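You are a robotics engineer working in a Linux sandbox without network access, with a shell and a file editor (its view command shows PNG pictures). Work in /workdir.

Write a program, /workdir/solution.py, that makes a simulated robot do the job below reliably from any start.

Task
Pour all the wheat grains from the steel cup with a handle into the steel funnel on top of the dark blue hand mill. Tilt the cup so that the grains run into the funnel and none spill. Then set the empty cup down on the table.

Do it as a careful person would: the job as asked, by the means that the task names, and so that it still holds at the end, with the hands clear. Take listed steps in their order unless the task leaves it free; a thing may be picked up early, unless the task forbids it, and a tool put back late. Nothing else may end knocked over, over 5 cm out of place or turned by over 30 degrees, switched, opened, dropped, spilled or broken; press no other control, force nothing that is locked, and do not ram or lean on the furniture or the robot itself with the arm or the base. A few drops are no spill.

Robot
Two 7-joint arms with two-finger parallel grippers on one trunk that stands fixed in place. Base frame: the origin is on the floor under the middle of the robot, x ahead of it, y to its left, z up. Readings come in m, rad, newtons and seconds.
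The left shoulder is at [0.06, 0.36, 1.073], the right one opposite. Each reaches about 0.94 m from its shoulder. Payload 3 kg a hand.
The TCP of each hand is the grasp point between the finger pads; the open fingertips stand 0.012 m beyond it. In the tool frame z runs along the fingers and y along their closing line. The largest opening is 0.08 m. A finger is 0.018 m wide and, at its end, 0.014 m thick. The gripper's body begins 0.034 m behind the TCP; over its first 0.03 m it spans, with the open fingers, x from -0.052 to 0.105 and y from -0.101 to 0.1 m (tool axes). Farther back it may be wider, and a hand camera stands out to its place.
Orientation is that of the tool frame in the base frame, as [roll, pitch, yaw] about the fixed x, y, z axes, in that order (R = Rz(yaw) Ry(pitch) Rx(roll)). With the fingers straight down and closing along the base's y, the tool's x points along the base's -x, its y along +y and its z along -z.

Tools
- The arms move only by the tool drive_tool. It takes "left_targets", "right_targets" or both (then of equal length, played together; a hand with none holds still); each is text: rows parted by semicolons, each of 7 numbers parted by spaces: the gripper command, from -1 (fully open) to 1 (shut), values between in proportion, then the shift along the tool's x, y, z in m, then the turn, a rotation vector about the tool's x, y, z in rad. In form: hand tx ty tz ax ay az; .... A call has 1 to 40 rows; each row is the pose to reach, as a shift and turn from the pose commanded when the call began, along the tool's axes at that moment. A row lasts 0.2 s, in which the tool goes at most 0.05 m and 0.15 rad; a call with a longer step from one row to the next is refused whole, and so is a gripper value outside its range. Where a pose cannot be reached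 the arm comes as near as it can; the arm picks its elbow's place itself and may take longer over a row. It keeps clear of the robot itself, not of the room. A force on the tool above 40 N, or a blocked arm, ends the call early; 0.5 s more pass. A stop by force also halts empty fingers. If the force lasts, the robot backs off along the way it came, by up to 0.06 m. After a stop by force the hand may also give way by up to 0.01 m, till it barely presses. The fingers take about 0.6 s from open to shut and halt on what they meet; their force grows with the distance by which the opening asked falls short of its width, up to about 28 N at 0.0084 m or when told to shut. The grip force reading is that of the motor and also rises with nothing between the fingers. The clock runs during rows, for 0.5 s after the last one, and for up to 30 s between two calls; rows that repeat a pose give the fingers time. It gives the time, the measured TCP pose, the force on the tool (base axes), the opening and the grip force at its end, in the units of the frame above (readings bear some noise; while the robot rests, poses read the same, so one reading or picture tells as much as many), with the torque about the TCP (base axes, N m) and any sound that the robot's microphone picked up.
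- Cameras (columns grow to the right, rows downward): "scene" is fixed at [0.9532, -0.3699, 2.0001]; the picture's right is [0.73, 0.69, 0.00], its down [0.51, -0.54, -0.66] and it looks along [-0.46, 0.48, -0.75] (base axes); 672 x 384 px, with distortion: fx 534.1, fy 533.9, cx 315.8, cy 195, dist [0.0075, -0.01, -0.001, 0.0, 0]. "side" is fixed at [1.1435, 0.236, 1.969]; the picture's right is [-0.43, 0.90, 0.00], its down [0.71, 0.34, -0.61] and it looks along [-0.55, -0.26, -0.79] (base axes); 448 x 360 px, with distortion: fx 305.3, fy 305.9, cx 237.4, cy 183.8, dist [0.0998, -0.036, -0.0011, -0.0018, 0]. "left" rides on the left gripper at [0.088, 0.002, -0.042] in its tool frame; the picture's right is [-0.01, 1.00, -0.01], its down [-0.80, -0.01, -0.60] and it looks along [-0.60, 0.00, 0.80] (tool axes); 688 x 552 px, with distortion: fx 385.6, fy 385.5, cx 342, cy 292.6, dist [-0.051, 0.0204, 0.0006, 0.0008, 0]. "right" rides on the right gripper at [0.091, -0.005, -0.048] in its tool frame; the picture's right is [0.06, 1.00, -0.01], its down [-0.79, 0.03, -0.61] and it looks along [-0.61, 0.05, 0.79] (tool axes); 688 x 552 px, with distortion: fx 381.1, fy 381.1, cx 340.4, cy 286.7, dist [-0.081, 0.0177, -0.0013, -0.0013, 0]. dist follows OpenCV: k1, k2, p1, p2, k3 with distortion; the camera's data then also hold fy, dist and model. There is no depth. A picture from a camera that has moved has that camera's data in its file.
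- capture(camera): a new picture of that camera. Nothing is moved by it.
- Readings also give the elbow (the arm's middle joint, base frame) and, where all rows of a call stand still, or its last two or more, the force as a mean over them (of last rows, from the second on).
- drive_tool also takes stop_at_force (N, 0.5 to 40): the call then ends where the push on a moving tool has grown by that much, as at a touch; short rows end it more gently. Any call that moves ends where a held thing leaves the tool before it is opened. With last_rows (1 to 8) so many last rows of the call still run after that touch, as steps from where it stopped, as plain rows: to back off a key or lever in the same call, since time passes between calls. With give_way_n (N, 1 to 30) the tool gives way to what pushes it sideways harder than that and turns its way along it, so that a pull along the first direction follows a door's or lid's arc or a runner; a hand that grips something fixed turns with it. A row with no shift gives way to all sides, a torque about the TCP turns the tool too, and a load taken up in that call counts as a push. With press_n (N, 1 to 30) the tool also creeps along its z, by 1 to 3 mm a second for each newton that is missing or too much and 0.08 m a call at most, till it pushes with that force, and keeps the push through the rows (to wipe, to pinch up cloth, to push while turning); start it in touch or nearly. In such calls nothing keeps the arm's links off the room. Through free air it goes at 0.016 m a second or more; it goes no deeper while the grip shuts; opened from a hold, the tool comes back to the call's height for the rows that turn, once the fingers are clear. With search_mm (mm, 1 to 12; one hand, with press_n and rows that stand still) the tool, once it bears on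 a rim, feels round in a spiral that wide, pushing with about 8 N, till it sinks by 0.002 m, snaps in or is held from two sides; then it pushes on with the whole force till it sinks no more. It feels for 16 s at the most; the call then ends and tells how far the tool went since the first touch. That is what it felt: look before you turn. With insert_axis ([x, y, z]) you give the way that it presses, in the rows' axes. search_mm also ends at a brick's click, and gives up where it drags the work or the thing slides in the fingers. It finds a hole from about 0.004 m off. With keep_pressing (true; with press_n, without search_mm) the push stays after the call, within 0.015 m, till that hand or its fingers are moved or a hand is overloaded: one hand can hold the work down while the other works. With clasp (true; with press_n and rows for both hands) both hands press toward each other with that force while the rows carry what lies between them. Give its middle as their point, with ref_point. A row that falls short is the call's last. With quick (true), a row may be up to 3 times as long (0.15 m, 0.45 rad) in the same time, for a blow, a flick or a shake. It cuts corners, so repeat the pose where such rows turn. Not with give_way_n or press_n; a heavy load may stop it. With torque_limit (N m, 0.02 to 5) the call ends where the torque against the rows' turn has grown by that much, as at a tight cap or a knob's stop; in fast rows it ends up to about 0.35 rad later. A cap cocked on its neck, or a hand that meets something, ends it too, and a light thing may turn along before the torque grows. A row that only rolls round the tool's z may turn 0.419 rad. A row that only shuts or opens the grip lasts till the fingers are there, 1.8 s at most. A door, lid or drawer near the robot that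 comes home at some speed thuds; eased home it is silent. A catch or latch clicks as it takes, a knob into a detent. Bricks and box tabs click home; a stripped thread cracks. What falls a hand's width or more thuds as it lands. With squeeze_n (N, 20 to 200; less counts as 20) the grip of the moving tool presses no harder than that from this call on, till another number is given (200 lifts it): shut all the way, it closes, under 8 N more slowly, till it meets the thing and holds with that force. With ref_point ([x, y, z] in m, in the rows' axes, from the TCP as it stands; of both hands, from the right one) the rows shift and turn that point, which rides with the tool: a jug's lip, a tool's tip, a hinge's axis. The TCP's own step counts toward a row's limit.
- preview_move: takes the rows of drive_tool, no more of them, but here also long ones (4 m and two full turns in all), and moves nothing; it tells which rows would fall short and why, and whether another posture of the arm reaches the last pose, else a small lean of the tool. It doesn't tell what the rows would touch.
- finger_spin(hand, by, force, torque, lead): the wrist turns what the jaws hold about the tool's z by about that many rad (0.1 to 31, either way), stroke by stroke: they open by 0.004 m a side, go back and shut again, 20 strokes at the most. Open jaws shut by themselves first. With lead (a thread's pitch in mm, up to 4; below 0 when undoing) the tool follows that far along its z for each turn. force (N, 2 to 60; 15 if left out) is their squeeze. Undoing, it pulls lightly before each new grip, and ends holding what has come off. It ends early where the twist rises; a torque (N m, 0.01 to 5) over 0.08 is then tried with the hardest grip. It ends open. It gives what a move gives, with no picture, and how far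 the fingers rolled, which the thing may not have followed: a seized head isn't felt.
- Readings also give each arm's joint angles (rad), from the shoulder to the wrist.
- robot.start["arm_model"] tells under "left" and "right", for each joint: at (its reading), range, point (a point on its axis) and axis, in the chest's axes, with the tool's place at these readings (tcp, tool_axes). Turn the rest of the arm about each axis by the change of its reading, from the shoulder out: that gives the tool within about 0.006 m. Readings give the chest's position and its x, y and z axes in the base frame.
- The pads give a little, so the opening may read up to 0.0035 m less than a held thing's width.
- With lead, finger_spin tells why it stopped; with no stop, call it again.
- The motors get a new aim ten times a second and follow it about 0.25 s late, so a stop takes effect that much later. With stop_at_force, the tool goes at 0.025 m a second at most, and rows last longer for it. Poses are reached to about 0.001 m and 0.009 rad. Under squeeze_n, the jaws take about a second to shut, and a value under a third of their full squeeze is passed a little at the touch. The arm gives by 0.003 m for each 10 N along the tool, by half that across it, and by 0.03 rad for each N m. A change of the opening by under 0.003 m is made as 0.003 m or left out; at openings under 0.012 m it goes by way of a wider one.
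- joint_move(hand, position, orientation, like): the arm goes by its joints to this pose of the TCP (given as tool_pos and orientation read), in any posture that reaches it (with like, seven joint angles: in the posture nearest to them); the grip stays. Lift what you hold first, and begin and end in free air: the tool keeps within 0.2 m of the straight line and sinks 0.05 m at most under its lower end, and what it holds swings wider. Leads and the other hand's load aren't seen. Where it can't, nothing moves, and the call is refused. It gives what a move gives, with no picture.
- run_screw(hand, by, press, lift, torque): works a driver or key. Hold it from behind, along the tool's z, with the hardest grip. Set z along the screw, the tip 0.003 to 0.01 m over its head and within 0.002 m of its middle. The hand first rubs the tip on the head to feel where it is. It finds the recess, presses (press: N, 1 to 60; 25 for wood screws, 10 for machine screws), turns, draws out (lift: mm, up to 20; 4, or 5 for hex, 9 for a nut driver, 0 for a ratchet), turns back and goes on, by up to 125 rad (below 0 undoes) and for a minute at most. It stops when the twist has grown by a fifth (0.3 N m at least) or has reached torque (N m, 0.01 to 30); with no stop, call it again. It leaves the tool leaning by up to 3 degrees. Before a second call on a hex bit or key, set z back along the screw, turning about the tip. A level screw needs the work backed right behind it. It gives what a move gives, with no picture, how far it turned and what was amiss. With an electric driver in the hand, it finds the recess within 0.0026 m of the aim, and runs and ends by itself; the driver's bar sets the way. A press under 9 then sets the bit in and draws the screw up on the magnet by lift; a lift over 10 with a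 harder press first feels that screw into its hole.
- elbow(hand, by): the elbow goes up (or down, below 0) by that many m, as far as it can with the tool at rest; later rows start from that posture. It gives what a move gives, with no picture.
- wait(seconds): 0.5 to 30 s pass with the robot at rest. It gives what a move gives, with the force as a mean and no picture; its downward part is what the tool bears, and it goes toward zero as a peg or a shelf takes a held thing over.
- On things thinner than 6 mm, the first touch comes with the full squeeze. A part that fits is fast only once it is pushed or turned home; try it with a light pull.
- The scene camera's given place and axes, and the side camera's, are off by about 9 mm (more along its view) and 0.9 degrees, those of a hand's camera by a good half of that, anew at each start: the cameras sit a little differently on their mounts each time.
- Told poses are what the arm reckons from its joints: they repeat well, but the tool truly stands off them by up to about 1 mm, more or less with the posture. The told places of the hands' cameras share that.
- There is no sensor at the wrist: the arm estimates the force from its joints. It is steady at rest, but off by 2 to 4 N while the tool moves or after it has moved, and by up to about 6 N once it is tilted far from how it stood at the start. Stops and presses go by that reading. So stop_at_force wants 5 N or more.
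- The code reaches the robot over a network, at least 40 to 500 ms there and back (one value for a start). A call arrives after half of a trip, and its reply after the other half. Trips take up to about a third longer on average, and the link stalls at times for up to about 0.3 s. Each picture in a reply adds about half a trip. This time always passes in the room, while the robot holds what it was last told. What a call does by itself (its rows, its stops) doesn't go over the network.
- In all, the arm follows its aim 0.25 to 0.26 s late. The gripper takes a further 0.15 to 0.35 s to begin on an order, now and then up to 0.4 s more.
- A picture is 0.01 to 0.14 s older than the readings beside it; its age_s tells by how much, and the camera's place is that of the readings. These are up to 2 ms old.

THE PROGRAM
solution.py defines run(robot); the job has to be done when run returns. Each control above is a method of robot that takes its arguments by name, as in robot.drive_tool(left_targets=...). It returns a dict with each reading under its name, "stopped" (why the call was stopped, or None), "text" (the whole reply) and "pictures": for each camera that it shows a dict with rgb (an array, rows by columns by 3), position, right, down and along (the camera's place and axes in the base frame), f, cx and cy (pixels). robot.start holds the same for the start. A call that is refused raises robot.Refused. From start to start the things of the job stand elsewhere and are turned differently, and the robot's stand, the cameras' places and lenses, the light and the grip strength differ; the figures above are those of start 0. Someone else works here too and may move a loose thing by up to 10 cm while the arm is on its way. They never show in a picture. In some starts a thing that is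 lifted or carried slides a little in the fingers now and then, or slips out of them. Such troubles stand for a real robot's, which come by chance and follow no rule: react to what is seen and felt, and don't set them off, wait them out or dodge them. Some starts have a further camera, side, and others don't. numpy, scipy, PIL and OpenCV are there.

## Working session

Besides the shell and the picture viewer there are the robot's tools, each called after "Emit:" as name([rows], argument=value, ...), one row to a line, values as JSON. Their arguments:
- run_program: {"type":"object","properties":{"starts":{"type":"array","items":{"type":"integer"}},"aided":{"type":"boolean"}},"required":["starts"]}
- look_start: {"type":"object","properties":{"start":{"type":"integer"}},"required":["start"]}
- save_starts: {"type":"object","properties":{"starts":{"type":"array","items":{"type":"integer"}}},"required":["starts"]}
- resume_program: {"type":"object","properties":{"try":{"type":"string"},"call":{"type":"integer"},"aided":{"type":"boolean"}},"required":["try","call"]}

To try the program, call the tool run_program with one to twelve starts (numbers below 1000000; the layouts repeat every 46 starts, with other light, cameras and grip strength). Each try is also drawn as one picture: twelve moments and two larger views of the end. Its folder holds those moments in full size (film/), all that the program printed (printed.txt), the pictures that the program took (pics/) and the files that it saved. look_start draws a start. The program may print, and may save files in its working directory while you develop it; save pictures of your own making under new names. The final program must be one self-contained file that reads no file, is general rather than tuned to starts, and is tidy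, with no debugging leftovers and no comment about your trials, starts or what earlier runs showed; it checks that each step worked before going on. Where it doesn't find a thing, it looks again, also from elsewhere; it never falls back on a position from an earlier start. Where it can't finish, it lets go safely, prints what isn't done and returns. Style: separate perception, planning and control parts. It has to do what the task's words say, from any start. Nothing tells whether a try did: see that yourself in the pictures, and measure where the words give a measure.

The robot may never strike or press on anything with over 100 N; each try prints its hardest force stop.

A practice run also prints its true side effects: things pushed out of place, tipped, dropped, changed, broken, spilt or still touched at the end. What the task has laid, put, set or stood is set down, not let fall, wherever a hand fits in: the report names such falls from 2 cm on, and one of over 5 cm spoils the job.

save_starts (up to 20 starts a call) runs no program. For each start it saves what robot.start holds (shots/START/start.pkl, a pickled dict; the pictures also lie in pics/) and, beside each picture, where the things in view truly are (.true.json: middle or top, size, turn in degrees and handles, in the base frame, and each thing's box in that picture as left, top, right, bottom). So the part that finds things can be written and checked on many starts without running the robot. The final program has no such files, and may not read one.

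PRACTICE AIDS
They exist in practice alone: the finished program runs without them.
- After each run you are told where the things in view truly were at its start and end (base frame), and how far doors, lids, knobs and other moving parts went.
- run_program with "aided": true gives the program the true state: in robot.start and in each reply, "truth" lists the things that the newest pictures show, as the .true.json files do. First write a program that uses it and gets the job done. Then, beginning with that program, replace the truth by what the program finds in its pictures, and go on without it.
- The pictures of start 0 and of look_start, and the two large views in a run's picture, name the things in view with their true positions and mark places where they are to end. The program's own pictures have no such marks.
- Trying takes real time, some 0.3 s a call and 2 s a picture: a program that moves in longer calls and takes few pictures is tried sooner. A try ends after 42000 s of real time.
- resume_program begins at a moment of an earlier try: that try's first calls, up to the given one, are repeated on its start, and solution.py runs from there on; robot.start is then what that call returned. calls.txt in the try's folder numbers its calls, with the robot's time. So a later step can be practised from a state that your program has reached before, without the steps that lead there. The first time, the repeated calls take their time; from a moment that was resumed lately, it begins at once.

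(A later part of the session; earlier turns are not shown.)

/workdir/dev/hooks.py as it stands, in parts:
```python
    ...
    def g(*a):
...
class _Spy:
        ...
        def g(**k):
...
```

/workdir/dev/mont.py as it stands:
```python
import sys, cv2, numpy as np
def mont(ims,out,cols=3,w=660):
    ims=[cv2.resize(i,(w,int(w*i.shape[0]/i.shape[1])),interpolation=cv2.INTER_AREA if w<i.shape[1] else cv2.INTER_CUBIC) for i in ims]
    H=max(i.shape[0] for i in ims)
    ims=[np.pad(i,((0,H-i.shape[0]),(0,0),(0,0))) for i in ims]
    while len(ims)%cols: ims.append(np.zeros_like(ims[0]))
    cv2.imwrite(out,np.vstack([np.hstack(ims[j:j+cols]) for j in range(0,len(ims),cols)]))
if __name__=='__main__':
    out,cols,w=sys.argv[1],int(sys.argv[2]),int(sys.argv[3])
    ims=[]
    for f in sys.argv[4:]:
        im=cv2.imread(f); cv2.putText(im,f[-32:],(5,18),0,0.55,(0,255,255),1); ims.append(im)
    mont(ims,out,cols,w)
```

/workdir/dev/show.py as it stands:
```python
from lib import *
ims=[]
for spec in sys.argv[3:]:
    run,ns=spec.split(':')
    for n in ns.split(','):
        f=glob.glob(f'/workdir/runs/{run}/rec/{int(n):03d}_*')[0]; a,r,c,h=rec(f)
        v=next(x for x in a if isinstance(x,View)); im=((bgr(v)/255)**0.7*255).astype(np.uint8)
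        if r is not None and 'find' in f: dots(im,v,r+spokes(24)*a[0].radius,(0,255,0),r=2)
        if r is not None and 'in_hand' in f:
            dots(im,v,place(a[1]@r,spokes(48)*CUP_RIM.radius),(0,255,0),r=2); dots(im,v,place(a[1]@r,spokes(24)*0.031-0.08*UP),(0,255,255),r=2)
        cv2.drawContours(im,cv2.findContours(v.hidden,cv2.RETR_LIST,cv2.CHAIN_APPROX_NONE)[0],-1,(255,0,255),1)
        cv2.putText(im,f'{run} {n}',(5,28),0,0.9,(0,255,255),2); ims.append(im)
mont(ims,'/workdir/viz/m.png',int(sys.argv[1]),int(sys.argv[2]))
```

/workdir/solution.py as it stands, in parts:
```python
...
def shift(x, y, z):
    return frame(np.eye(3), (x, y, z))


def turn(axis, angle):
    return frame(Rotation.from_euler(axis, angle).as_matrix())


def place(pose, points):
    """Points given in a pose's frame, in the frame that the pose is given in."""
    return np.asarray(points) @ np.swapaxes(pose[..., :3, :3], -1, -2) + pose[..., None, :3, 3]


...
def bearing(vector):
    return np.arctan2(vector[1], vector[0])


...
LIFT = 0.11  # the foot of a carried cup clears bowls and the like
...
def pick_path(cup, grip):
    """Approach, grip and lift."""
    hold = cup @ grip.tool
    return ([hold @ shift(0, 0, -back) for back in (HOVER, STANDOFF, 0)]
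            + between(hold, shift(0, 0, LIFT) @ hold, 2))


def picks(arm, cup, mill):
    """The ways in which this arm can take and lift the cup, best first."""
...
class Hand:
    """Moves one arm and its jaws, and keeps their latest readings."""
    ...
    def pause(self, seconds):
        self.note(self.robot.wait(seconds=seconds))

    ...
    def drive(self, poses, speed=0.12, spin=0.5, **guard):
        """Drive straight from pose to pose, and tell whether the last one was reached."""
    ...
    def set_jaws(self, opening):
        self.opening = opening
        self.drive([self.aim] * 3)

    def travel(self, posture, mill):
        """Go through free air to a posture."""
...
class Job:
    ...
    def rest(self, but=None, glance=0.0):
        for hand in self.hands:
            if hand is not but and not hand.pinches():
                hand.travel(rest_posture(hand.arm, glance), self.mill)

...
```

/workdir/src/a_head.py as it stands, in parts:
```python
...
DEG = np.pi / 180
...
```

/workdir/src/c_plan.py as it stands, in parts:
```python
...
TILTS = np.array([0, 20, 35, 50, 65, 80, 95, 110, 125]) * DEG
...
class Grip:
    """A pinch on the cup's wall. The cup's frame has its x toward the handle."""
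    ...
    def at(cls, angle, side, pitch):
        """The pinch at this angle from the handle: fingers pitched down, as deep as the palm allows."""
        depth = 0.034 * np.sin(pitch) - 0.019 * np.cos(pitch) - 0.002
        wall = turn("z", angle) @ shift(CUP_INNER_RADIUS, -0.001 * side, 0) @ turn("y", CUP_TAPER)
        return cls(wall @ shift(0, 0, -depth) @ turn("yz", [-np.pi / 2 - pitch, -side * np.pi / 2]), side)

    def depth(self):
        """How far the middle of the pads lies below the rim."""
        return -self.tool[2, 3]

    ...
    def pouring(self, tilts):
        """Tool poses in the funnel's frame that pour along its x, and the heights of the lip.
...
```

View /workdir/runs/013_start14/film.png

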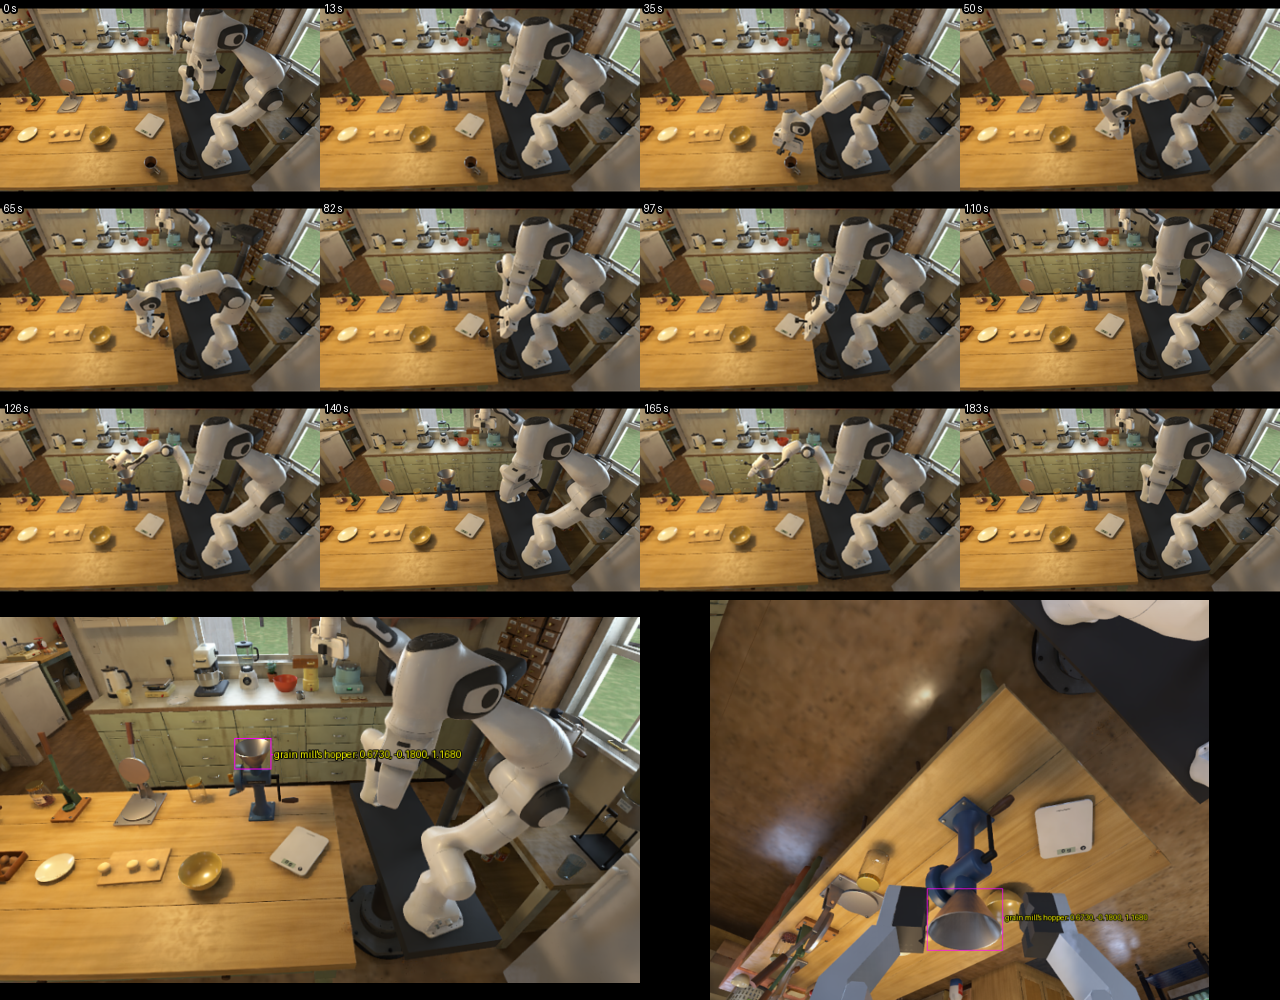

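```bash
cd /workdir && ls runs | sed 's/_start.*//' | uniq -c; ls dev; cat dev/x_stat.py; ls dev/x_grip*; cat $(ls -t dev/x_grip* | head -1)
```

```text
      1 003
      2 004
      6 005
      4 006
      3 007
      2 008
      2 009
      5 010
      6 011
     12 012
     12 013
base.py
build.sh
cam.py
digest.py
drv.py
ed.py
fing.py
fing2.py
geo.py
hooks.py
kin.py
lib.py
lip.py
mont.py
overview.py
py
reach.py
show.py
solution_009.py
src_009
t_coarse.py
t_eval.py
t_grain.py
t_hand.py
t_model.py
t_plan.py
t_rect.py
t_swing.py
t_swing2.py
t_yaw.py
x_grip.py
x_grip2.py
x_stat.py
import re,sys,glob,collections,numpy as np
D=collections.defaultdict(list)
for f in sorted(glob.glob(f'/workdir/runs/{sys.argv[1]}_start*/res.txt')):
    for l in open(f):
        if 'no pick' in l: continue
        cfg=l[:l.index(')')+1]; m=re.findall(r'g([\d.]+) t(\d+) \[([^\]]*)\]',l)
        v=[(float(g),int(t),np.array(d.split(),float)) for g,t,d in m]
        D[cfg].append((f.split('/')[-2][9:],'LOST' in l,'TOUCH' in l,v,l))
for k,L in D.items():
    print(k,'n',len(L),'lost',sum(x[1] for x in L),'touch',sum(x[2] for x in L),'gap pct',np.percentile([x[3][0][0] for x in L],[5,50,90,100]))
    print('   slides',sorted([(int(-x[3][1][2][2]),x[3][1][1]) for x in L if x[3][1][2][2]<-4]))
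    for x in L:
        if x[1] or x[2]: print('      ',x[0],x[4].strip())
dev/x_grip.py
dev/x_grip2.py

def _cup(r):
    t=[t for t in r['truth'] if 'wheat' in t['name']][0]; y=t['yaw']*DEG; c=np.array(t['centre'])
    return shift(c[0]-0.0235*np.cos(y),c[1]-0.0235*np.sin(y),t['foot_top_z'][1])@turn('z',y),t
def run(robot):
    np.set_printoptions(precision=1,suppress=True)
    out=open('res.txt','w')
    s=robot.start; h=[t for t in s['truth'] if 'hopper' in t['name']][0]
    mill=shift(*h['centre'][:2],h['foot_top_z'][1])@turn('z',h['yaw']*DEG)
    job=Job(robot); job.mill=mill; job.rest()
    cup,t=_cup(s); home=cup
    hand=min(job.hands,key=lambda h:norm(h.arm.shoulder-cup[:3,3]))
    def tr(): return _cup(robot.capture(camera=hand.name))
    def G(angle,side,pitch,depth,lean,back):
        wall = turn("z", angle) @ shift(0.0368, -side*back, 0) @ turn("y", lean*DEG) @ shift(0, 0, -depth)
        return Grip(wall @ turn("z", -side * np.pi / 2) @ turn("y", -np.pi / 2 - pitch*DEG), side)
    hand.set_jaws(APPROACH_GAP)
    configs=[(60,0.018,5,0.001),(70,0.023,5,0.001),(54,0.0145,5,0.001)]
    rng=np.random.default_rng(1)
    for n in range(48):
        cfg=configs[n%3]
        globals()['grips']=lambda: [(G(-side*d*DEG,side,*cfg),0) for d in np.arange(90,271,36) for side in (1,-1)]
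        ps=picks(hand.arm,cup,mill)
        if not ps: print(cfg,'no pick',file=out); continue
        pick=max(ps,key=lambda p:p.ease-0.1*norm(p.ready-hand.joints))
        hover,standoff,pinch,_,raised=pick_path(cup,pick.grip)
        if np.abs(pick.ready-hand.joints).max()>1.0: hand.travel(pick.ready,mill)
        hand.drive([standoff]); cup,t=tr(); hover,standoff,pinch,_,raised=pick_path(cup,pick.grip)
        hand.drive([standoff,pinch@shift(0,0,-0.01)]); ok=hand.drive([pinch],stop_at_force=6); short=norm(hand.pose[:3,3]-pinch[:3,3])
        ref=place(inv(hand.pose),[t['centre']])[0]; R0=hand.pose[:3,:3].copy()
        W=(cup@turn('z',bearing(pick.grip.tool[:3,3])))[:3,:3]
        line=[]
        def st():
            c,t=tr(); d=W.T@R0@(place(inv(hand.pose),[t['centre']])[0]-ref)*1000
            line.append('g%.1f t%d %s'%(hand.gap*1000,t['tilt'],d.round())); return c,t
        hand.set_jaws(0); st()
        held=hand.drive([raised],speed=0.06); st()
        if held:
            home2=shift(*home[:3,3]-cup[:3,3])
            hand.drive([home2@shift(0,0,0.03)@pinch]); hand.drive([home2@shift(0,0,-0.005)@pinch],stop_at_force=6)
        hand.set_jaws(APPROACH_GAP); hand.drive([hand.aim@shift(0,0,-0.08)])
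        c2,t=tr()
        print(cfg[:2],'side',pick.grip.side,'ang %d'%(round(-pick.grip.side*bearing(pick.grip.tool[:3,3])/DEG)%360),'' if ok else 'TOUCH %.1f'%(short*1000),'' if held else 'LOST',' | '.join(line),'end tilt',t['tilt'],'moved %.0f'%(1000*norm(c2[:2,3]-cup[:2,3])),file=out,flush=True)
        cup=c2
        if t['tilt']>20: break
```

```bash
cd /workdir && for f in runs/01[01]_start*/res.txt; do echo "== $f"; python3 - $f <<'EOF'
import sys,re,numpy as np
out=[]
for l in open(sys.argv[1]):
    if 'no pick' in l: continue
    m=re.findall(r'g([\d.]+) t(\d+) \[([^\]]*)\]',l)
    v=[(float(g),int(t),np.array(d.split(),float)) for g,t,d in m]
    a=re.search(r'ang (\d+)',l).group(1)
    s=int(-v[1][2][2])
    out.append('LOST(a%s g%.1f)'%(a,v[0][0]) if 'LOST' in l else ('%d(a%s g%.1f>%.1f t%d)'%(s,a,v[0][0],v[1][0],v[1][1]) if s>2 else '.'))
print(' '.join(out))
EOF
done; head -5 runs/011_start*/res.txt | cut -c1-160; cat runs/011_start*/printed.txt
```

```text
== runs/010_start1/res.txt
. LOST(a259 g6.0)
== runs/010_start16/res.txt
. 19(a259 g5.7>5.1 t13) . 17(a224 g4.8>3.0 t1) 16(a249 g6.0>2.7 t7) . . 7(a231 g3.0>3.0 t5) . . 12(a254 g6.0>5.7 t10) . . 23(a257 g6.3>5.7 t14) 15(a248 g5.7>3.3 t6) . . 13(a251 g6.3>6.0 t10) . .
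== runs/010_start2/res.txt
LOST(a252 g6.6) . . . . . . . LOST(a223 g6.3) 10(a245 g5.6>2.8 t12) 10(a239 g4.6>2.8 t9) . . . . . . . . 11(a244 g5.3>3.2 t8)
== runs/010_start24/res.txt
11(a252 g6.4>6.1 t4) . . . . . . . . . . . . . 11(a248 g6.1>4.8 t9) 10(a247 g5.4>2.9 t6) . 12(a251 g6.4>6.1 t7) . .
== runs/010_start27/res.txt
. 20(a139 g5.6>4.5 t11) . . . . . . . . 9(a134 g5.0>4.3 t8) 8(a128 g2.9>2.9 t3) . . . . LOST(a142 g6.1)
== runs/011_start1/res.txt
. . 3(a272 g3.4>3.1 t3) . . . . . . . . . . . 13(a272 g3.4>2.9 t11) . . 4(a272 g3.4>3.1 t4) . . . . . 12(a272 g3.6>2.9 t12) . 12(a272 g2.9>2.9 t9) 14(a272 g3.4>2.9 t11) LOST(a272 g3.4) . . . . . . . . . . 13(a272 g3.4>2.9 t12) . . 15(a272 g3.4>2.9 t10) . . . . . .
== runs/011_start16/res.txt
. . 13(a272 g3.3>3.0 t10) 19(a272 g3.3>3.0 t8) . . . . . 10(a272 g3.0>2.7 t10) . . . . 3(a272 g3.3>3.0 t4) . . 14(a272 g3.3>3.0 t11) 13(a272 g3.6>2.7 t12) 11(a272 g3.0>2.7 t11) . 12(a272 g3.0>2.7 t11) 11(a272 g3.0>2.7 t9) . . . . 14(a272 g3.3>2.7 t11) . . . . . 14(a272 g3.3>3.0 t11) . . . . . 11(a272 g3.3>2.7 t12) LOST(a272 g3.0)
== runs/011_start2/res.txt
. . . . 14(a236 g3.2>3.2 t3) 9(a236 g3.5>3.2 t9) 9(a236 g3.5>2.8 t7) . . . . . . . . . . . 9(a236 g3.2>2.8 t8) . . . 9(a236 g3.2>2.8 t9) . 6(a200 g3.5>2.8 t7) . 12(a200 g3.5>3.5 t3) . . . . . . 6(a200 g3.5>2.8 t8) . 8(a200 g3.5>3.2 t9) 7(a200 g3.5>2.8 t9) . 6(a164 g3.5>3.2 t2) . . 9(a164 g3.5>12.3 t6) 7(a164 g3.2>3.2 t4) . . 5(a164 g3.2>2.8 t5) . .
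== runs/011_start24/res.txt
8(a272 g3.5>2.9 t8) . . . . 3(a272 g3.5>3.2 t3) . . . . . . . . . 9(a272 g3.5>2.9 t9) . . . 10(a272 g2.9>2.9 t8) 11(a272 g3.5>2.9 t10) . . 9(a236 g3.5>2.9 t9) 11(a236 g3.5>2.9 t9) 10(a236 g2.9>2.9 t8) . 10(a236 g3.2>2.9 t9) . . . . . . . . . . . . . . 7(a200 g3.5>2.9 t9) . . . 5(a200 g3.2>2.9 t5) .
== runs/011_start27/res.txt
6(a92 g3.3>3.3 t4) . . . . . . . . . . 6(a128 g3.7>3.4 t2) 5(a128 g3.4>3.0 t3) 4(a128 g3.0>2.9 t1) . . . . . . 5(a128 g3.3>3.2 t2) 6(a128 g3.3>3.2 t1) . . 6(a128 g3.7>3.2 t2) 4(a128 g3.0>2.9 t1) 5(a128 g3.6>3.4 t1) . . 7(a128 g4.2>3.4 t2) . . . . . . 4(a128 g3.4>3.0 t4) . 6(a128 g3.9>3.4 t2) . . . 5(a128 g3.4>3.2 t2) . . . . 5(a128 g4.2>3.3 t1)
== runs/011_start48/res.txt
. . . . . . . . 9(a236 g3.9>3.0 t11) . . . 9(a236 g3.4>2.9 t10) . . 6(a200 g3.2>2.9 t5) . . . . . . 5(a200 g2.9>2.9 t3) . . . . . . . 5(a200 g3.4>11.8 t5) . 5(a200 g3.3>3.0 t8) . . 4(a164 g3.2>3.1 t2) . 4(a164 g2.9>2.9 t4) 3(a164 g3.5>3.3 t2) . . . 5(a164 g3.4>2.9 t4) . . . . .
==> runs/011_start1/res.txt <==
(60, 0.018) side 1 ang 236   g3.4 t0 [-1.  2.  0.] | g3.4 t1 [-0.  2. -1.] end tilt 0 moved 3
(70, 0.023) side 1 ang 272   g2.9 t0 [-1. -0.  0.] | g2.9 t0 [-1.  0.  1.] end tilt 0 moved 4
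(54, 0.0145) side 1 ang 272   g3.4 t0 [ 0.  1. -1.] | g3.1 t3 [-0.  2. -3.] end tilt 0 moved 7
(60, 0.018) side 1 ang 272   g3.4 t0 [-1.  0. -0.] | g3.4 t1 [-1.  1. -0.] end tilt 0 moved 6
(70, 0.023) side 1 ang 272   g2.9 t0 [-0. -1. -0.] | g2.9 t0 [-1. -1.  0.] end tilt 0 moved 2

==> runs/011_start16/res.txt <==
(60, 0.018) side 1 ang 236   g3.0 t0 [-1.  1. -0.] | g3.0 t1 [-1.  1. -1.] end tilt 0 moved 5
(70, 0.023) side 1 ang 236   g3.0 t0 [-1.  1. -0.] | g3.0 t0 [-1.  0. -0.] end tilt 0 moved 5
(54, 0.0145) side 1 ang 272   g3.3 t0 [-2.  1. -0.] | g3.0 t10 [ -3.   8. -13.] end tilt 0 moved 15
(60, 0.018) side 1 ang 272   g3.3 t0 [ 0.  0. -0.] | g3.0 t8 [ -2.   4. -19.] end tilt 0 moved 4
(70, 0.023) side 1 ang 272   g2.7 t0 [-1. -0.  0.] | g2.7 t0 [-1. -0. -0.] end tilt 0 moved 13

==> runs/011_start2/res.txt <==
(60, 0.018) side -1 ang 272   g3.5 t0 [-0. -1. -0.] | g3.2 t1 [ 0. -1. -0.] end tilt 0 moved 0
(70, 0.023) side -1 ang 272   g3.2 t0 [ 1.  1. -0.] | g3.2 t0 [ 2.  0. -1.] end tilt 0 moved 0
(54, 0.0145) side -1 ang 236   g3.5 t0 [ 1. -1. -0.] | g3.5 t2 [ 1. -2. -2.] end tilt 0 moved 2
(60, 0.018) side -1 ang 236   g3.5 t0 [ 1. -0. -0.] | g3.5 t0 [ 2. -0.  0.] end tilt 0 moved 1
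(70, 0.023) side -1 ang 236   g3.2 t0 [ 1.  2. -0.] | g3.2 t3 [  0.   0. -14.] end tilt 0 moved 2

==> runs/011_start24/res.txt <==
(60, 0.018) side -1 ang 272   g3.5 t0 [-1. -1.  0.] | g2.9 t8 [-1. -6. -8.] end tilt 0 moved 12
(70, 0.023) side -1 ang 272   g2.9 t0 [ 0.  0. -0.] | g2.9 t0 [ 0.  1. -1.] end tilt 0 moved 13
(54, 0.0145) side -1 ang 272   g3.5 t0 [ 1. -1. -0.] | g3.5 t0 [ 0. -0.  0.] end tilt 0 moved 1
(60, 0.018) side -1 ang 272   g3.2 t0 [ 0. -1. -0.] | g3.2 t0 [ 1. -1.  0.] end tilt 0 moved 1
(70, 0.023) side -1 ang 272   g2.9 t0 [ 0.  0. -0.] | g2.9 t0 [ 0.  0. -0.] end tilt 0 moved 1

==> runs/011_start27/res.txt <==
(60, 0.018) side -1 ang 92   g3.3 t0 [ 0. -0. -0.] | g3.3 t4 [ 0.  2. -6.] end tilt 0 moved 6
(70, 0.023) side -1 ang 92   g2.9 t0 [ 0. -0. -0.] | g2.9 t1 [ 0. -0.  1.] end tilt 0 moved 7
(54, 0.0145) side 1 ang 128   g3.7 t0 [ 1.  2. -0.] | g3.7 t1 [ 1.  2. -1.] end tilt 0 moved 4
(60, 0.018) side 1 ang 128   g3.3 t0 [0. 1. 0.] | g3.2 t0 [-0.  1.  0.] end tilt 0 moved 4
(70, 0.023) side 1 ang 128   g2.9 t0 [-0. -0.  0.] | g2.9 t0 [-1. -1.  0.] end tilt 0 moved 0

==> runs/011_start48/res.txt <==
(60, 0.018) side -1 ang 272   g3.2 t0 [ 0. -1. -0.] | g3.2 t1 [ 0. -0. -0.] end tilt 0 moved 2
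(70, 0.023) side -1 ang 272   g2.9 t0 [ 0.  0. -1.] | g2.9 t1 [ 1.  0. -1.] end tilt 0 moved 2
(54, 0.0145) side -1 ang 236   g3.3 t0 [ 1. -1. -0.] | g3.3 t0 [ 1. -1. -1.] end tilt 0 moved 1
(60, 0.018) side -1 ang 236   g3.4 t0 [ 0. -2. -0.] | g3.4 t1 [ 1. -2. -1.] end tilt 0 moved 3
(70, 0.023) side -1 ang 236   g3.1 t1 [ 1.  1. -0.] | g3.1 t1 [ 2.  1. -1.] end tilt 0 moved 3
```

```bash
cd /workdir && grep -h -E "g1[12]\.|LOST" runs/01[01]_start*/res.txt; grep -h "left the tool" runs/01[01]_start*/calls.txt | head; sed -n 1,5p runs/013_start14/calls.txt | cut -c1-300; grep -n "drive_tool" runs/013_start14/calls.txt | sed -n 18,24p | cut -c1-700; ls runs/013_start14/film; cd dev; ./py show.py 2 688 013_start14:18,19
```

```text
(60, 0.016) side 1 ang 259  LOST g6.0 t0 [ 2. -2.  1.] | g0.0 t68 [ 72. -25. -99.] end tilt 85 moved 109
(50, 0.011) side -1 ang 252  LOST g6.6 t0 [ 3.  2. -0.] | g0.0 t4 [ 46. -12. -86.] end tilt 0 moved 54
(50, 0.011) side -1 ang 223  LOST g6.3 t0 [ 4.  2. -1.] | g0.0 t0 [  61.  -17. -100.] end tilt 0 moved 59
(50, 0.011) side 1 ang 142  LOST g6.1 t0 [ 1. -2. -0.] | g0.0 t39 [  84.   -7. -100.] end tilt 85 moved 40
(60, 0.018) side 1 ang 272  LOST g3.4 t0 [ 1. -1. -0.] | g0.0 t27 [ 43.  -2. -83.] end tilt 0 moved 53
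(70, 0.023) side 1 ang 272  LOST g3.0 t0 [-1.  0.  0.] | g0.0 t55 [  65.  -15. -115.] end tilt 85 moved 110
(54, 0.0145) side -1 ang 164   g3.5 t0 [ 2. -0. -0.] | g12.3 t6 [ 4. -3. -9.] end tilt 0 moved 2
(60, 0.018) side -1 ang 200   g3.4 t0 [ 0. -2. -0.] | g11.8 t5 [ 1. -3. -5.] end tilt 0 moved 6
1 2.6 s joint_move
2 4.6 s joint_move
3 6.5 s joint_move
4 8.4 s joint_move
5 10.7 s joint_move
50:50 95.1 s drive_tool
51:51 96.9 s drive_tool
52:52 99.0 s drive_tool
53:53 101.0 s drive_tool
00_0s.png
01_13s.png
02_35s.png
03_50s.png
04_65s.png
05_82s.png
06_97s.png
07_110s.png
08_126s.png
09_140s.png
10_165s.png
11_183s.png
```

View /workdir/viz/m.png

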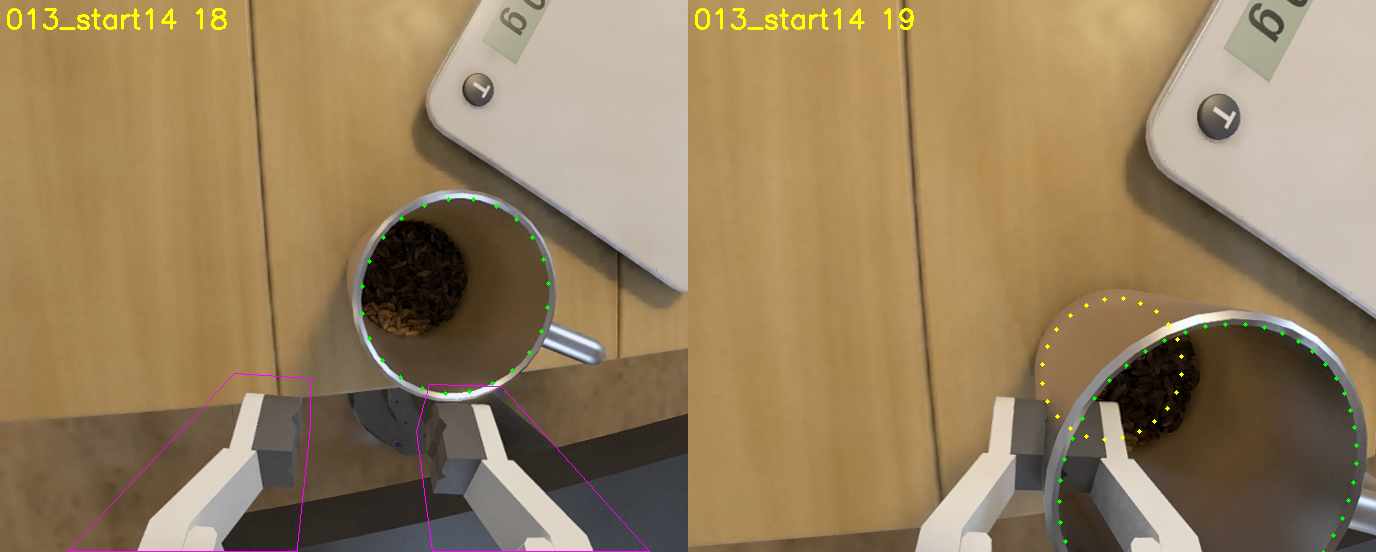

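```bash
cd /workdir; for d in runs/013_* runs/011_*; do echo $d $(stat -c %y $d/printed.txt | cut -c12-19) $(tail -1 $d/calls.txt); done | sort -k2; cd dev; cat > /tmp/d.py <<'EOF'
from lib import *
import lib
np.set_printoptions(precision=0,suppress=True,linewidth=200)
for la in (90,110,120,135,150,165,180):
    lib.LIP_ANGLE=la*DEG
    for p in (60,68,75,80,90):
        g=Grip.at(198*DEG,-1,p*DEG); print(la,p,'depth %.1f'%(g.depth()*1000),g.pouring(TILTS)[1]*1000)
EOF
./py /tmp/d.py
```

```text
runs/011_start16 14:52:11 537 745.2 s capture
runs/011_start1 14:52:18 629 734.9 s capture
runs/011_start27 14:52:20 629 733.5 s capture
runs/011_start2 14:52:43 629 707.3 s capture
runs/011_start48 14:53:16 629 734.4 s capture
runs/011_start24 14:53:54 631 728.4 s capture
runs/013_start2 16:32:17 60 114.7 s joint_move
runs/013_start7 16:32:21 85 170.5 s joint_move
runs/013_start8 16:32:42 85 165.2 s joint_move
runs/013_start33 16:33:04 86 182.9 s joint_move
runs/013_start13 16:33:13 88 177.9 s joint_move
runs/013_start15 16:34:18 85 175.1 s joint_move
runs/013_start6 16:35:14 93 200.0 s joint_move
runs/013_start12 16:35:35 86 170.7 s joint_move
runs/013_start1 16:35:56 87 158.8 s joint_move
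runs/013_start14 16:36:01 108 183.2 s joint_move
runs/013_start16 16:36:02 84 172.0 s joint_move
runs/013_start9 16:36:20 86 163.5 s joint_move
90 60 depth 17.9 [105. 100.  90.  75.  56.  46.  64.  79.  94.]
90 68 depth 22.3 [105. 100.  90.  75.  56.  58.  73.  85.  94.]
90 75 depth 25.8 [105. 100.  90.  75.  56.  70.  82.  88.  94.]
90 80 depth 28.1 [105. 100.  90.  75.  64.  76.  85.  91.  94.]
90 90 depth 31.9 [105. 100.  90.  75.  82.  88.  94.  94. 103.]
110 60 depth 17.9 [105. 100.  90.  75.  56.  35.  46.  64.  79.]
110 68 depth 22.3 [105. 100.  90.  75.  56.  40.  55.  70.  79.]
110 75 depth 25.8 [105. 100.  90.  75.  56.  52.  64.  73.  79.]
110 80 depth 28.1 [105. 100.  90.  75.  56.  58.  67.  76.  79.]
110 90 depth 31.9 [105. 100.  90.  75.  67.  73.  76.  76.  88.]
120 60 depth 17.9 [105. 100.  90.  75.  56.  35.  34.  52.  70.]
120 68 depth 22.3 [105. 100.  90.  75.  56.  35.  46.  58.  70.]
120 75 depth 25.8 [105. 100.  90.  75.  56.  40.  52.  61.  70.]
120 80 depth 28.1 [105. 100.  90.  75.  56.  49.  55.  64.  70.]
120 90 depth 31.9 [105. 100.  90.  75.  56.  61.  64.  67.  82.]
135 60 depth 17.9 [105. 100.  90.  75.  56.  35.  22.  34.  52.]
135 68 depth 22.3 [105. 100.  90.  75.  56.  35.  25.  40.  55.]
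135 75 depth 25.8 [105. 100.  90.  75.  56.  35.  31.  43.  55.]
135 80 depth 28.1 [105. 100.  90.  75.  56.  35.  34.  43.  58.]
135 90 depth 31.9 [105. 100.  90.  75.  56.  37.  40.  52.  73.]
150 60 depth 17.9 [105. 100.  90.  75.  61.  46.  37.  37.  55.]
150 68 depth 22.3 [105. 100.  90.  75.  61.  46.  37.  43.  58.]
150 75 depth 25.8 [105. 100.  90.  75.  61.  46.  37.  46.  64.]
150 80 depth 28.1 [105. 100.  90.  75.  61.  46.  37.  49.  67.]
150 90 depth 31.9 [105. 100.  90.  75.  61.  46.  43.  55.  70.]
165 60 depth 17.9 [105. 100.  90.  79.  73.  61.  52.  49.  67.]
165 68 depth 22.3 [105. 100.  90.  79.  73.  61.  52.  52.  67.]
165 75 depth 25.8 [105. 100.  90.  79.  73.  61.  52.  55.  70.]
165 80 depth 28.1 [105. 100.  90.  79.  73.  61.  52.  58.  70.]
165 90 depth 31.9 [105. 100.  90.  79.  73.  61.  52.  61.  73.]
180 60 depth 17.9 [105. 100.  90.  88.  82.  70.  61.  61.  76.]
180 68 depth 22.3 [105. 100.  90.  88.  82.  70.  61.  61.  76.]
180 75 depth 25.8 [105. 100.  90.  88.  82.  70.  61.  61.  76.]
180 80 depth 28.1 [105. 100.  90.  88.  82.  70.  61.  61.  76.]
180 90 depth 31.9 [105. 100.  90.  88.  82.  70.  61.  61.  76.]
```

```bash
cd /workdir && cat > dev/x_grip3.py <<'EOF'


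def _cup(r):
    t=[t for t in r['truth'] if 'wheat' in t['name']][0]; y=t['yaw']*DEG; c=np.array(t['centre'])
    return shift(c[0]-0.0235*np.cos(y),c[1]-0.0235*np.sin(y),t['foot_top_z'][1])@turn('z',y),t
_note=Hand.note
def _n(self,r): _note(self,r); self.last=r
Hand.note=_n
def run(robot):
    import json
    out=open('res.txt','w')
    s=robot.start; h=[t for t in s['truth'] if 'hopper' in t['name']][0]
    mill=shift(*h['centre'][:2],h['foot_top_z'][1])@turn('z',h['yaw']*DEG)
    job=Job(robot); job.mill=mill; job.rest()
    cup,t=_cup(s); home=cup
    hand=min(job.hands,key=lambda h:norm(h.arm.shoulder-cup[:3,3]))
    hand.set_jaws(0.03)
    angles=ANGLES; pitches=PITCHES
    best=None
    for a in range(54,307,36):
        for side in (1,-1):
            globals()['grips']=lambda:[(Grip.at(-side*a*DEG,side,p*DEG),0) for p in pitches]
            ps=picks(hand.arm,cup,mill); sc=sum(p.ease for p in ps)-0.002*abs(a-144)
            if len(ps)==len(pitches) and (best is None or sc>best[0]): best=(sc,a,side,ps[0])
    _,a,side,pick=best
    hand.travel(pick.ready,mill); hand.drive([pick_path(cup,pick.grip)[1]]); robot.capture(camera=hand.name)
    heading=bearing(cup[:3,0])-side*a*DEG
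    rng=np.random.default_rng(int(cup[0,3]*1e4))
    for n in range(COUNT):
        p=pitches[rng.integers(len(pitches))]; grip=Grip.at(-side*a*DEG,side,p*DEG)
        pinch=cup@grip.tool
        hand.drive([shift(0,0,0.006)@pinch,pinch],spin=0.7)
        hand.set_jaws(0)
        c,t=_cup(hand.last); ref=place(inv(hand.pose),[t['centre']])[0]; R0=hand.pose[:3,:3].copy(); g0=hand.gap
        W=(cup@turn('z',bearing(grip.tool[:3,3])))[:3,:3]
        held=hand.drive([shift(0,0,LIFT)@pinch],speed=0.06)
        def st():
            c,t=_cup(hand.last); return [round(hand.gap*1000,1),t['tilt'],*(W.T@R0@(place(inv(hand.pose),[t['centre']])[0]-ref)*1000).round(1).tolist()]
        s1=st(); s2=None
        want=angles[rng.integers(len(angles))] if n%3==2 or a not in angles else a
        a2=a+int(np.clip(want-a,-36,36))
        spot=shift(*home[:3,3])@turn('z',heading+side*a2*DEG)
        if held:
            held=hand.drive([shift(0,0,0.03)@spot@grip.tool]); s2=st()
        if held:
            hand.drive([shift(0,0,max(0,-s2[4])/1000+0.0006*s2[1]+0.0005)@spot@grip.tool],speed=0.05)
        hand.opening=0.03; hand.drive([hand.aim]*2)
        if not held or s2[1]>3: hand.pause(1)
        cup,t=_cup(hand.last)
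        print(json.dumps(dict(n=n,p=p,a=a,side=side,g0=round(g0*1000,1),lost=not held,s1=s1,s2=s2,end=t['tilt'])),file=out,flush=True)
        a=a2
        if t['tilt']>10 or norm(cup[:3,3]-home[:3,3])>0.1: break
        if not held: hand.drive([shift(0,0,0.07)@cup@Grip.at(-side*a*DEG,side,70*DEG).tool])
EOF
(cat src/[a-d]_*.py dev/x_grip3.py; echo "ANGLES=[54,90,126,162,198]; PITCHES=[60,70,80,88]; COUNT=8") > solution.py
```

```text
(no output)
```

Emit:
run_program(starts=[14], aided=true)

```text
start 14: the program ran to its end; ended at 101 s after 56 calls; force stops 0; side effects: the hand isn't clear of wheat cup; picture: runs/014_start14/film.png
truly, at the start (base frame, m): cup of wheat middle [0.519, 0.458, 0.893], turned 130.0 degrees; grain mill's hopper middle [0.673, -0.18, 1.168], turned -4.0 degrees
truly, at the end (base frame, m): cup of wheat middle [0.521, 0.456, 0.893], turned 129.0 degrees; grain mill's hopper middle [0.673, -0.18, 1.168], turned -4.0 degrees; kitchen scale tare button middle [0.518, 0.186, 0.869], slid to -0.0 (shut 0.0, open 0.002); table right north drawer middle [0.785, 0.328, 0.723], slid to 0.0 (shut 0.0, open 0.288); kitchen scale middle [0.51, 0.084, 0.859], turned 143.0 degrees; yellow bowl middle [0.89, 0.175, 0.886], turned -15.0 degrees
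truly, parts that move: kitchen scale tare button slides from 0 (shut) to 2 (open) mm: -0 at the start, -0 to -0 on the way, -0 at the end; table right north drawer slides from 0 (shut) to 288 (open) mm: 0 at the start, 0 to 0 on the way, 0 at the end
```

```bash
cd /workdir; cat runs/014_*/res.txt
```

```text
{"n": 0, "p": 60, "a": 126, "side": 1, "g0": 3.5, "lost": false, "s1": [3.5, 1, 0.3, 0.3, -1.3], "s2": [3.5, 1, 0.5, 0.0, -1.4], "end": 0}
{"n": 1, "p": 70, "a": 126, "side": 1, "g0": 3.0, "lost": false, "s1": [3.0, 0, 0.3, 0.5, 0.1], "s2": [3.0, 0, 0.7, 0.4, 0.2], "end": 0}
{"n": 2, "p": 70, "a": 126, "side": 1, "g0": 3.0, "lost": false, "s1": [3.0, 2, -0.1, 0.7, 0.3], "s2": [3.0, 1, 0.1, 0.3, 0.9], "end": 0}
{"n": 3, "p": 80, "a": 162, "side": 1, "g0": 3.0, "lost": false, "s1": [3.0, 0, -0.6, -0.4, -0.4], "s2": [3.0, 0, -0.3, 0.3, 0.3], "end": 0}
{"n": 4, "p": 60, "a": 162, "side": 1, "g0": 3.5, "lost": false, "s1": [3.0, 3, -0.7, 0.8, -7.5], "s2": [3.0, 7, -1.1, 3.3, -6.7], "end": 0}
{"n": 5, "p": 88, "a": 162, "side": 1, "g0": 3.0, "lost": false, "s1": [3.0, 0, 0.2, -0.3, 0.6], "s2": [3.0, 0, 0.5, -0.5, 0.4], "end": 0}
{"n": 6, "p": 88, "a": 126, "side": 1, "g0": 3.0, "lost": false, "s1": [3.0, 0, -0.5, 0.1, 0.3], "s2": [3.0, 0, 0.2, -0.5, -0.1], "end": 0}
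{"n": 7, "p": 60, "a": 126, "side": 1, "g0": 3.5, "lost": false, "s1": [3.5, 3, -0.1, -1.6, -8.5], "s2": [3.5, 3, -0.5, -1.3, -8.5], "end": 0}
```

```bash
cd /workdir && (cat src/[a-d]_*.py dev/x_grip3.py; echo "ANGLES=[54,90,126,162,198]; PITCHES=[60,70,80,88]; COUNT=130") > solution.py; cat > dev/x_stat3.py <<'EOF'
import json,glob,sys,numpy as np
R=[]
for r in sys.argv[1:]:
    for f in sorted(glob.glob(f'/workdir/runs/{r}_start*/res.txt')):
        L=[dict(json.loads(l),f=f.split('/')[-2]) for l in open(f)]; R+=L
        print(f.split('/')[-2],len(L),'slid',sum(1 for x in L if x['s2'] and (x['s2'][4]<-3 or x['s2'][1]>3)),'lost',[(x['n'],x['p'],x['a'],x['g0']) for x in L if x['lost']],'end',L[-1]['end'] if L else None)
def row(name,L):
    s=np.array([(-x['s2'][4],x['s2'][1]) for x in L if not x['lost']]); e=s[(s[:,0]>3)|(s[:,1]>3)]
    if len(e): print(name,'n',len(L),'lost',sum(x['lost'] for x in L),'slid',len(e),'mm',np.percentile(e[:,0],[50,90,100]).round(),'tilt',np.percentile(e[:,1],[50,90,100]).round())
for k in ('p','a'):
    for v in sorted({x[k] for x in R}): row(f'{k}={v}',[x for x in R if x[k]==v])
for x in R:
    if x['lost'] or x['s1'][0]>7 or x['s2'][0]>7: print(x)
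EOF
```

```text
(no output)
```

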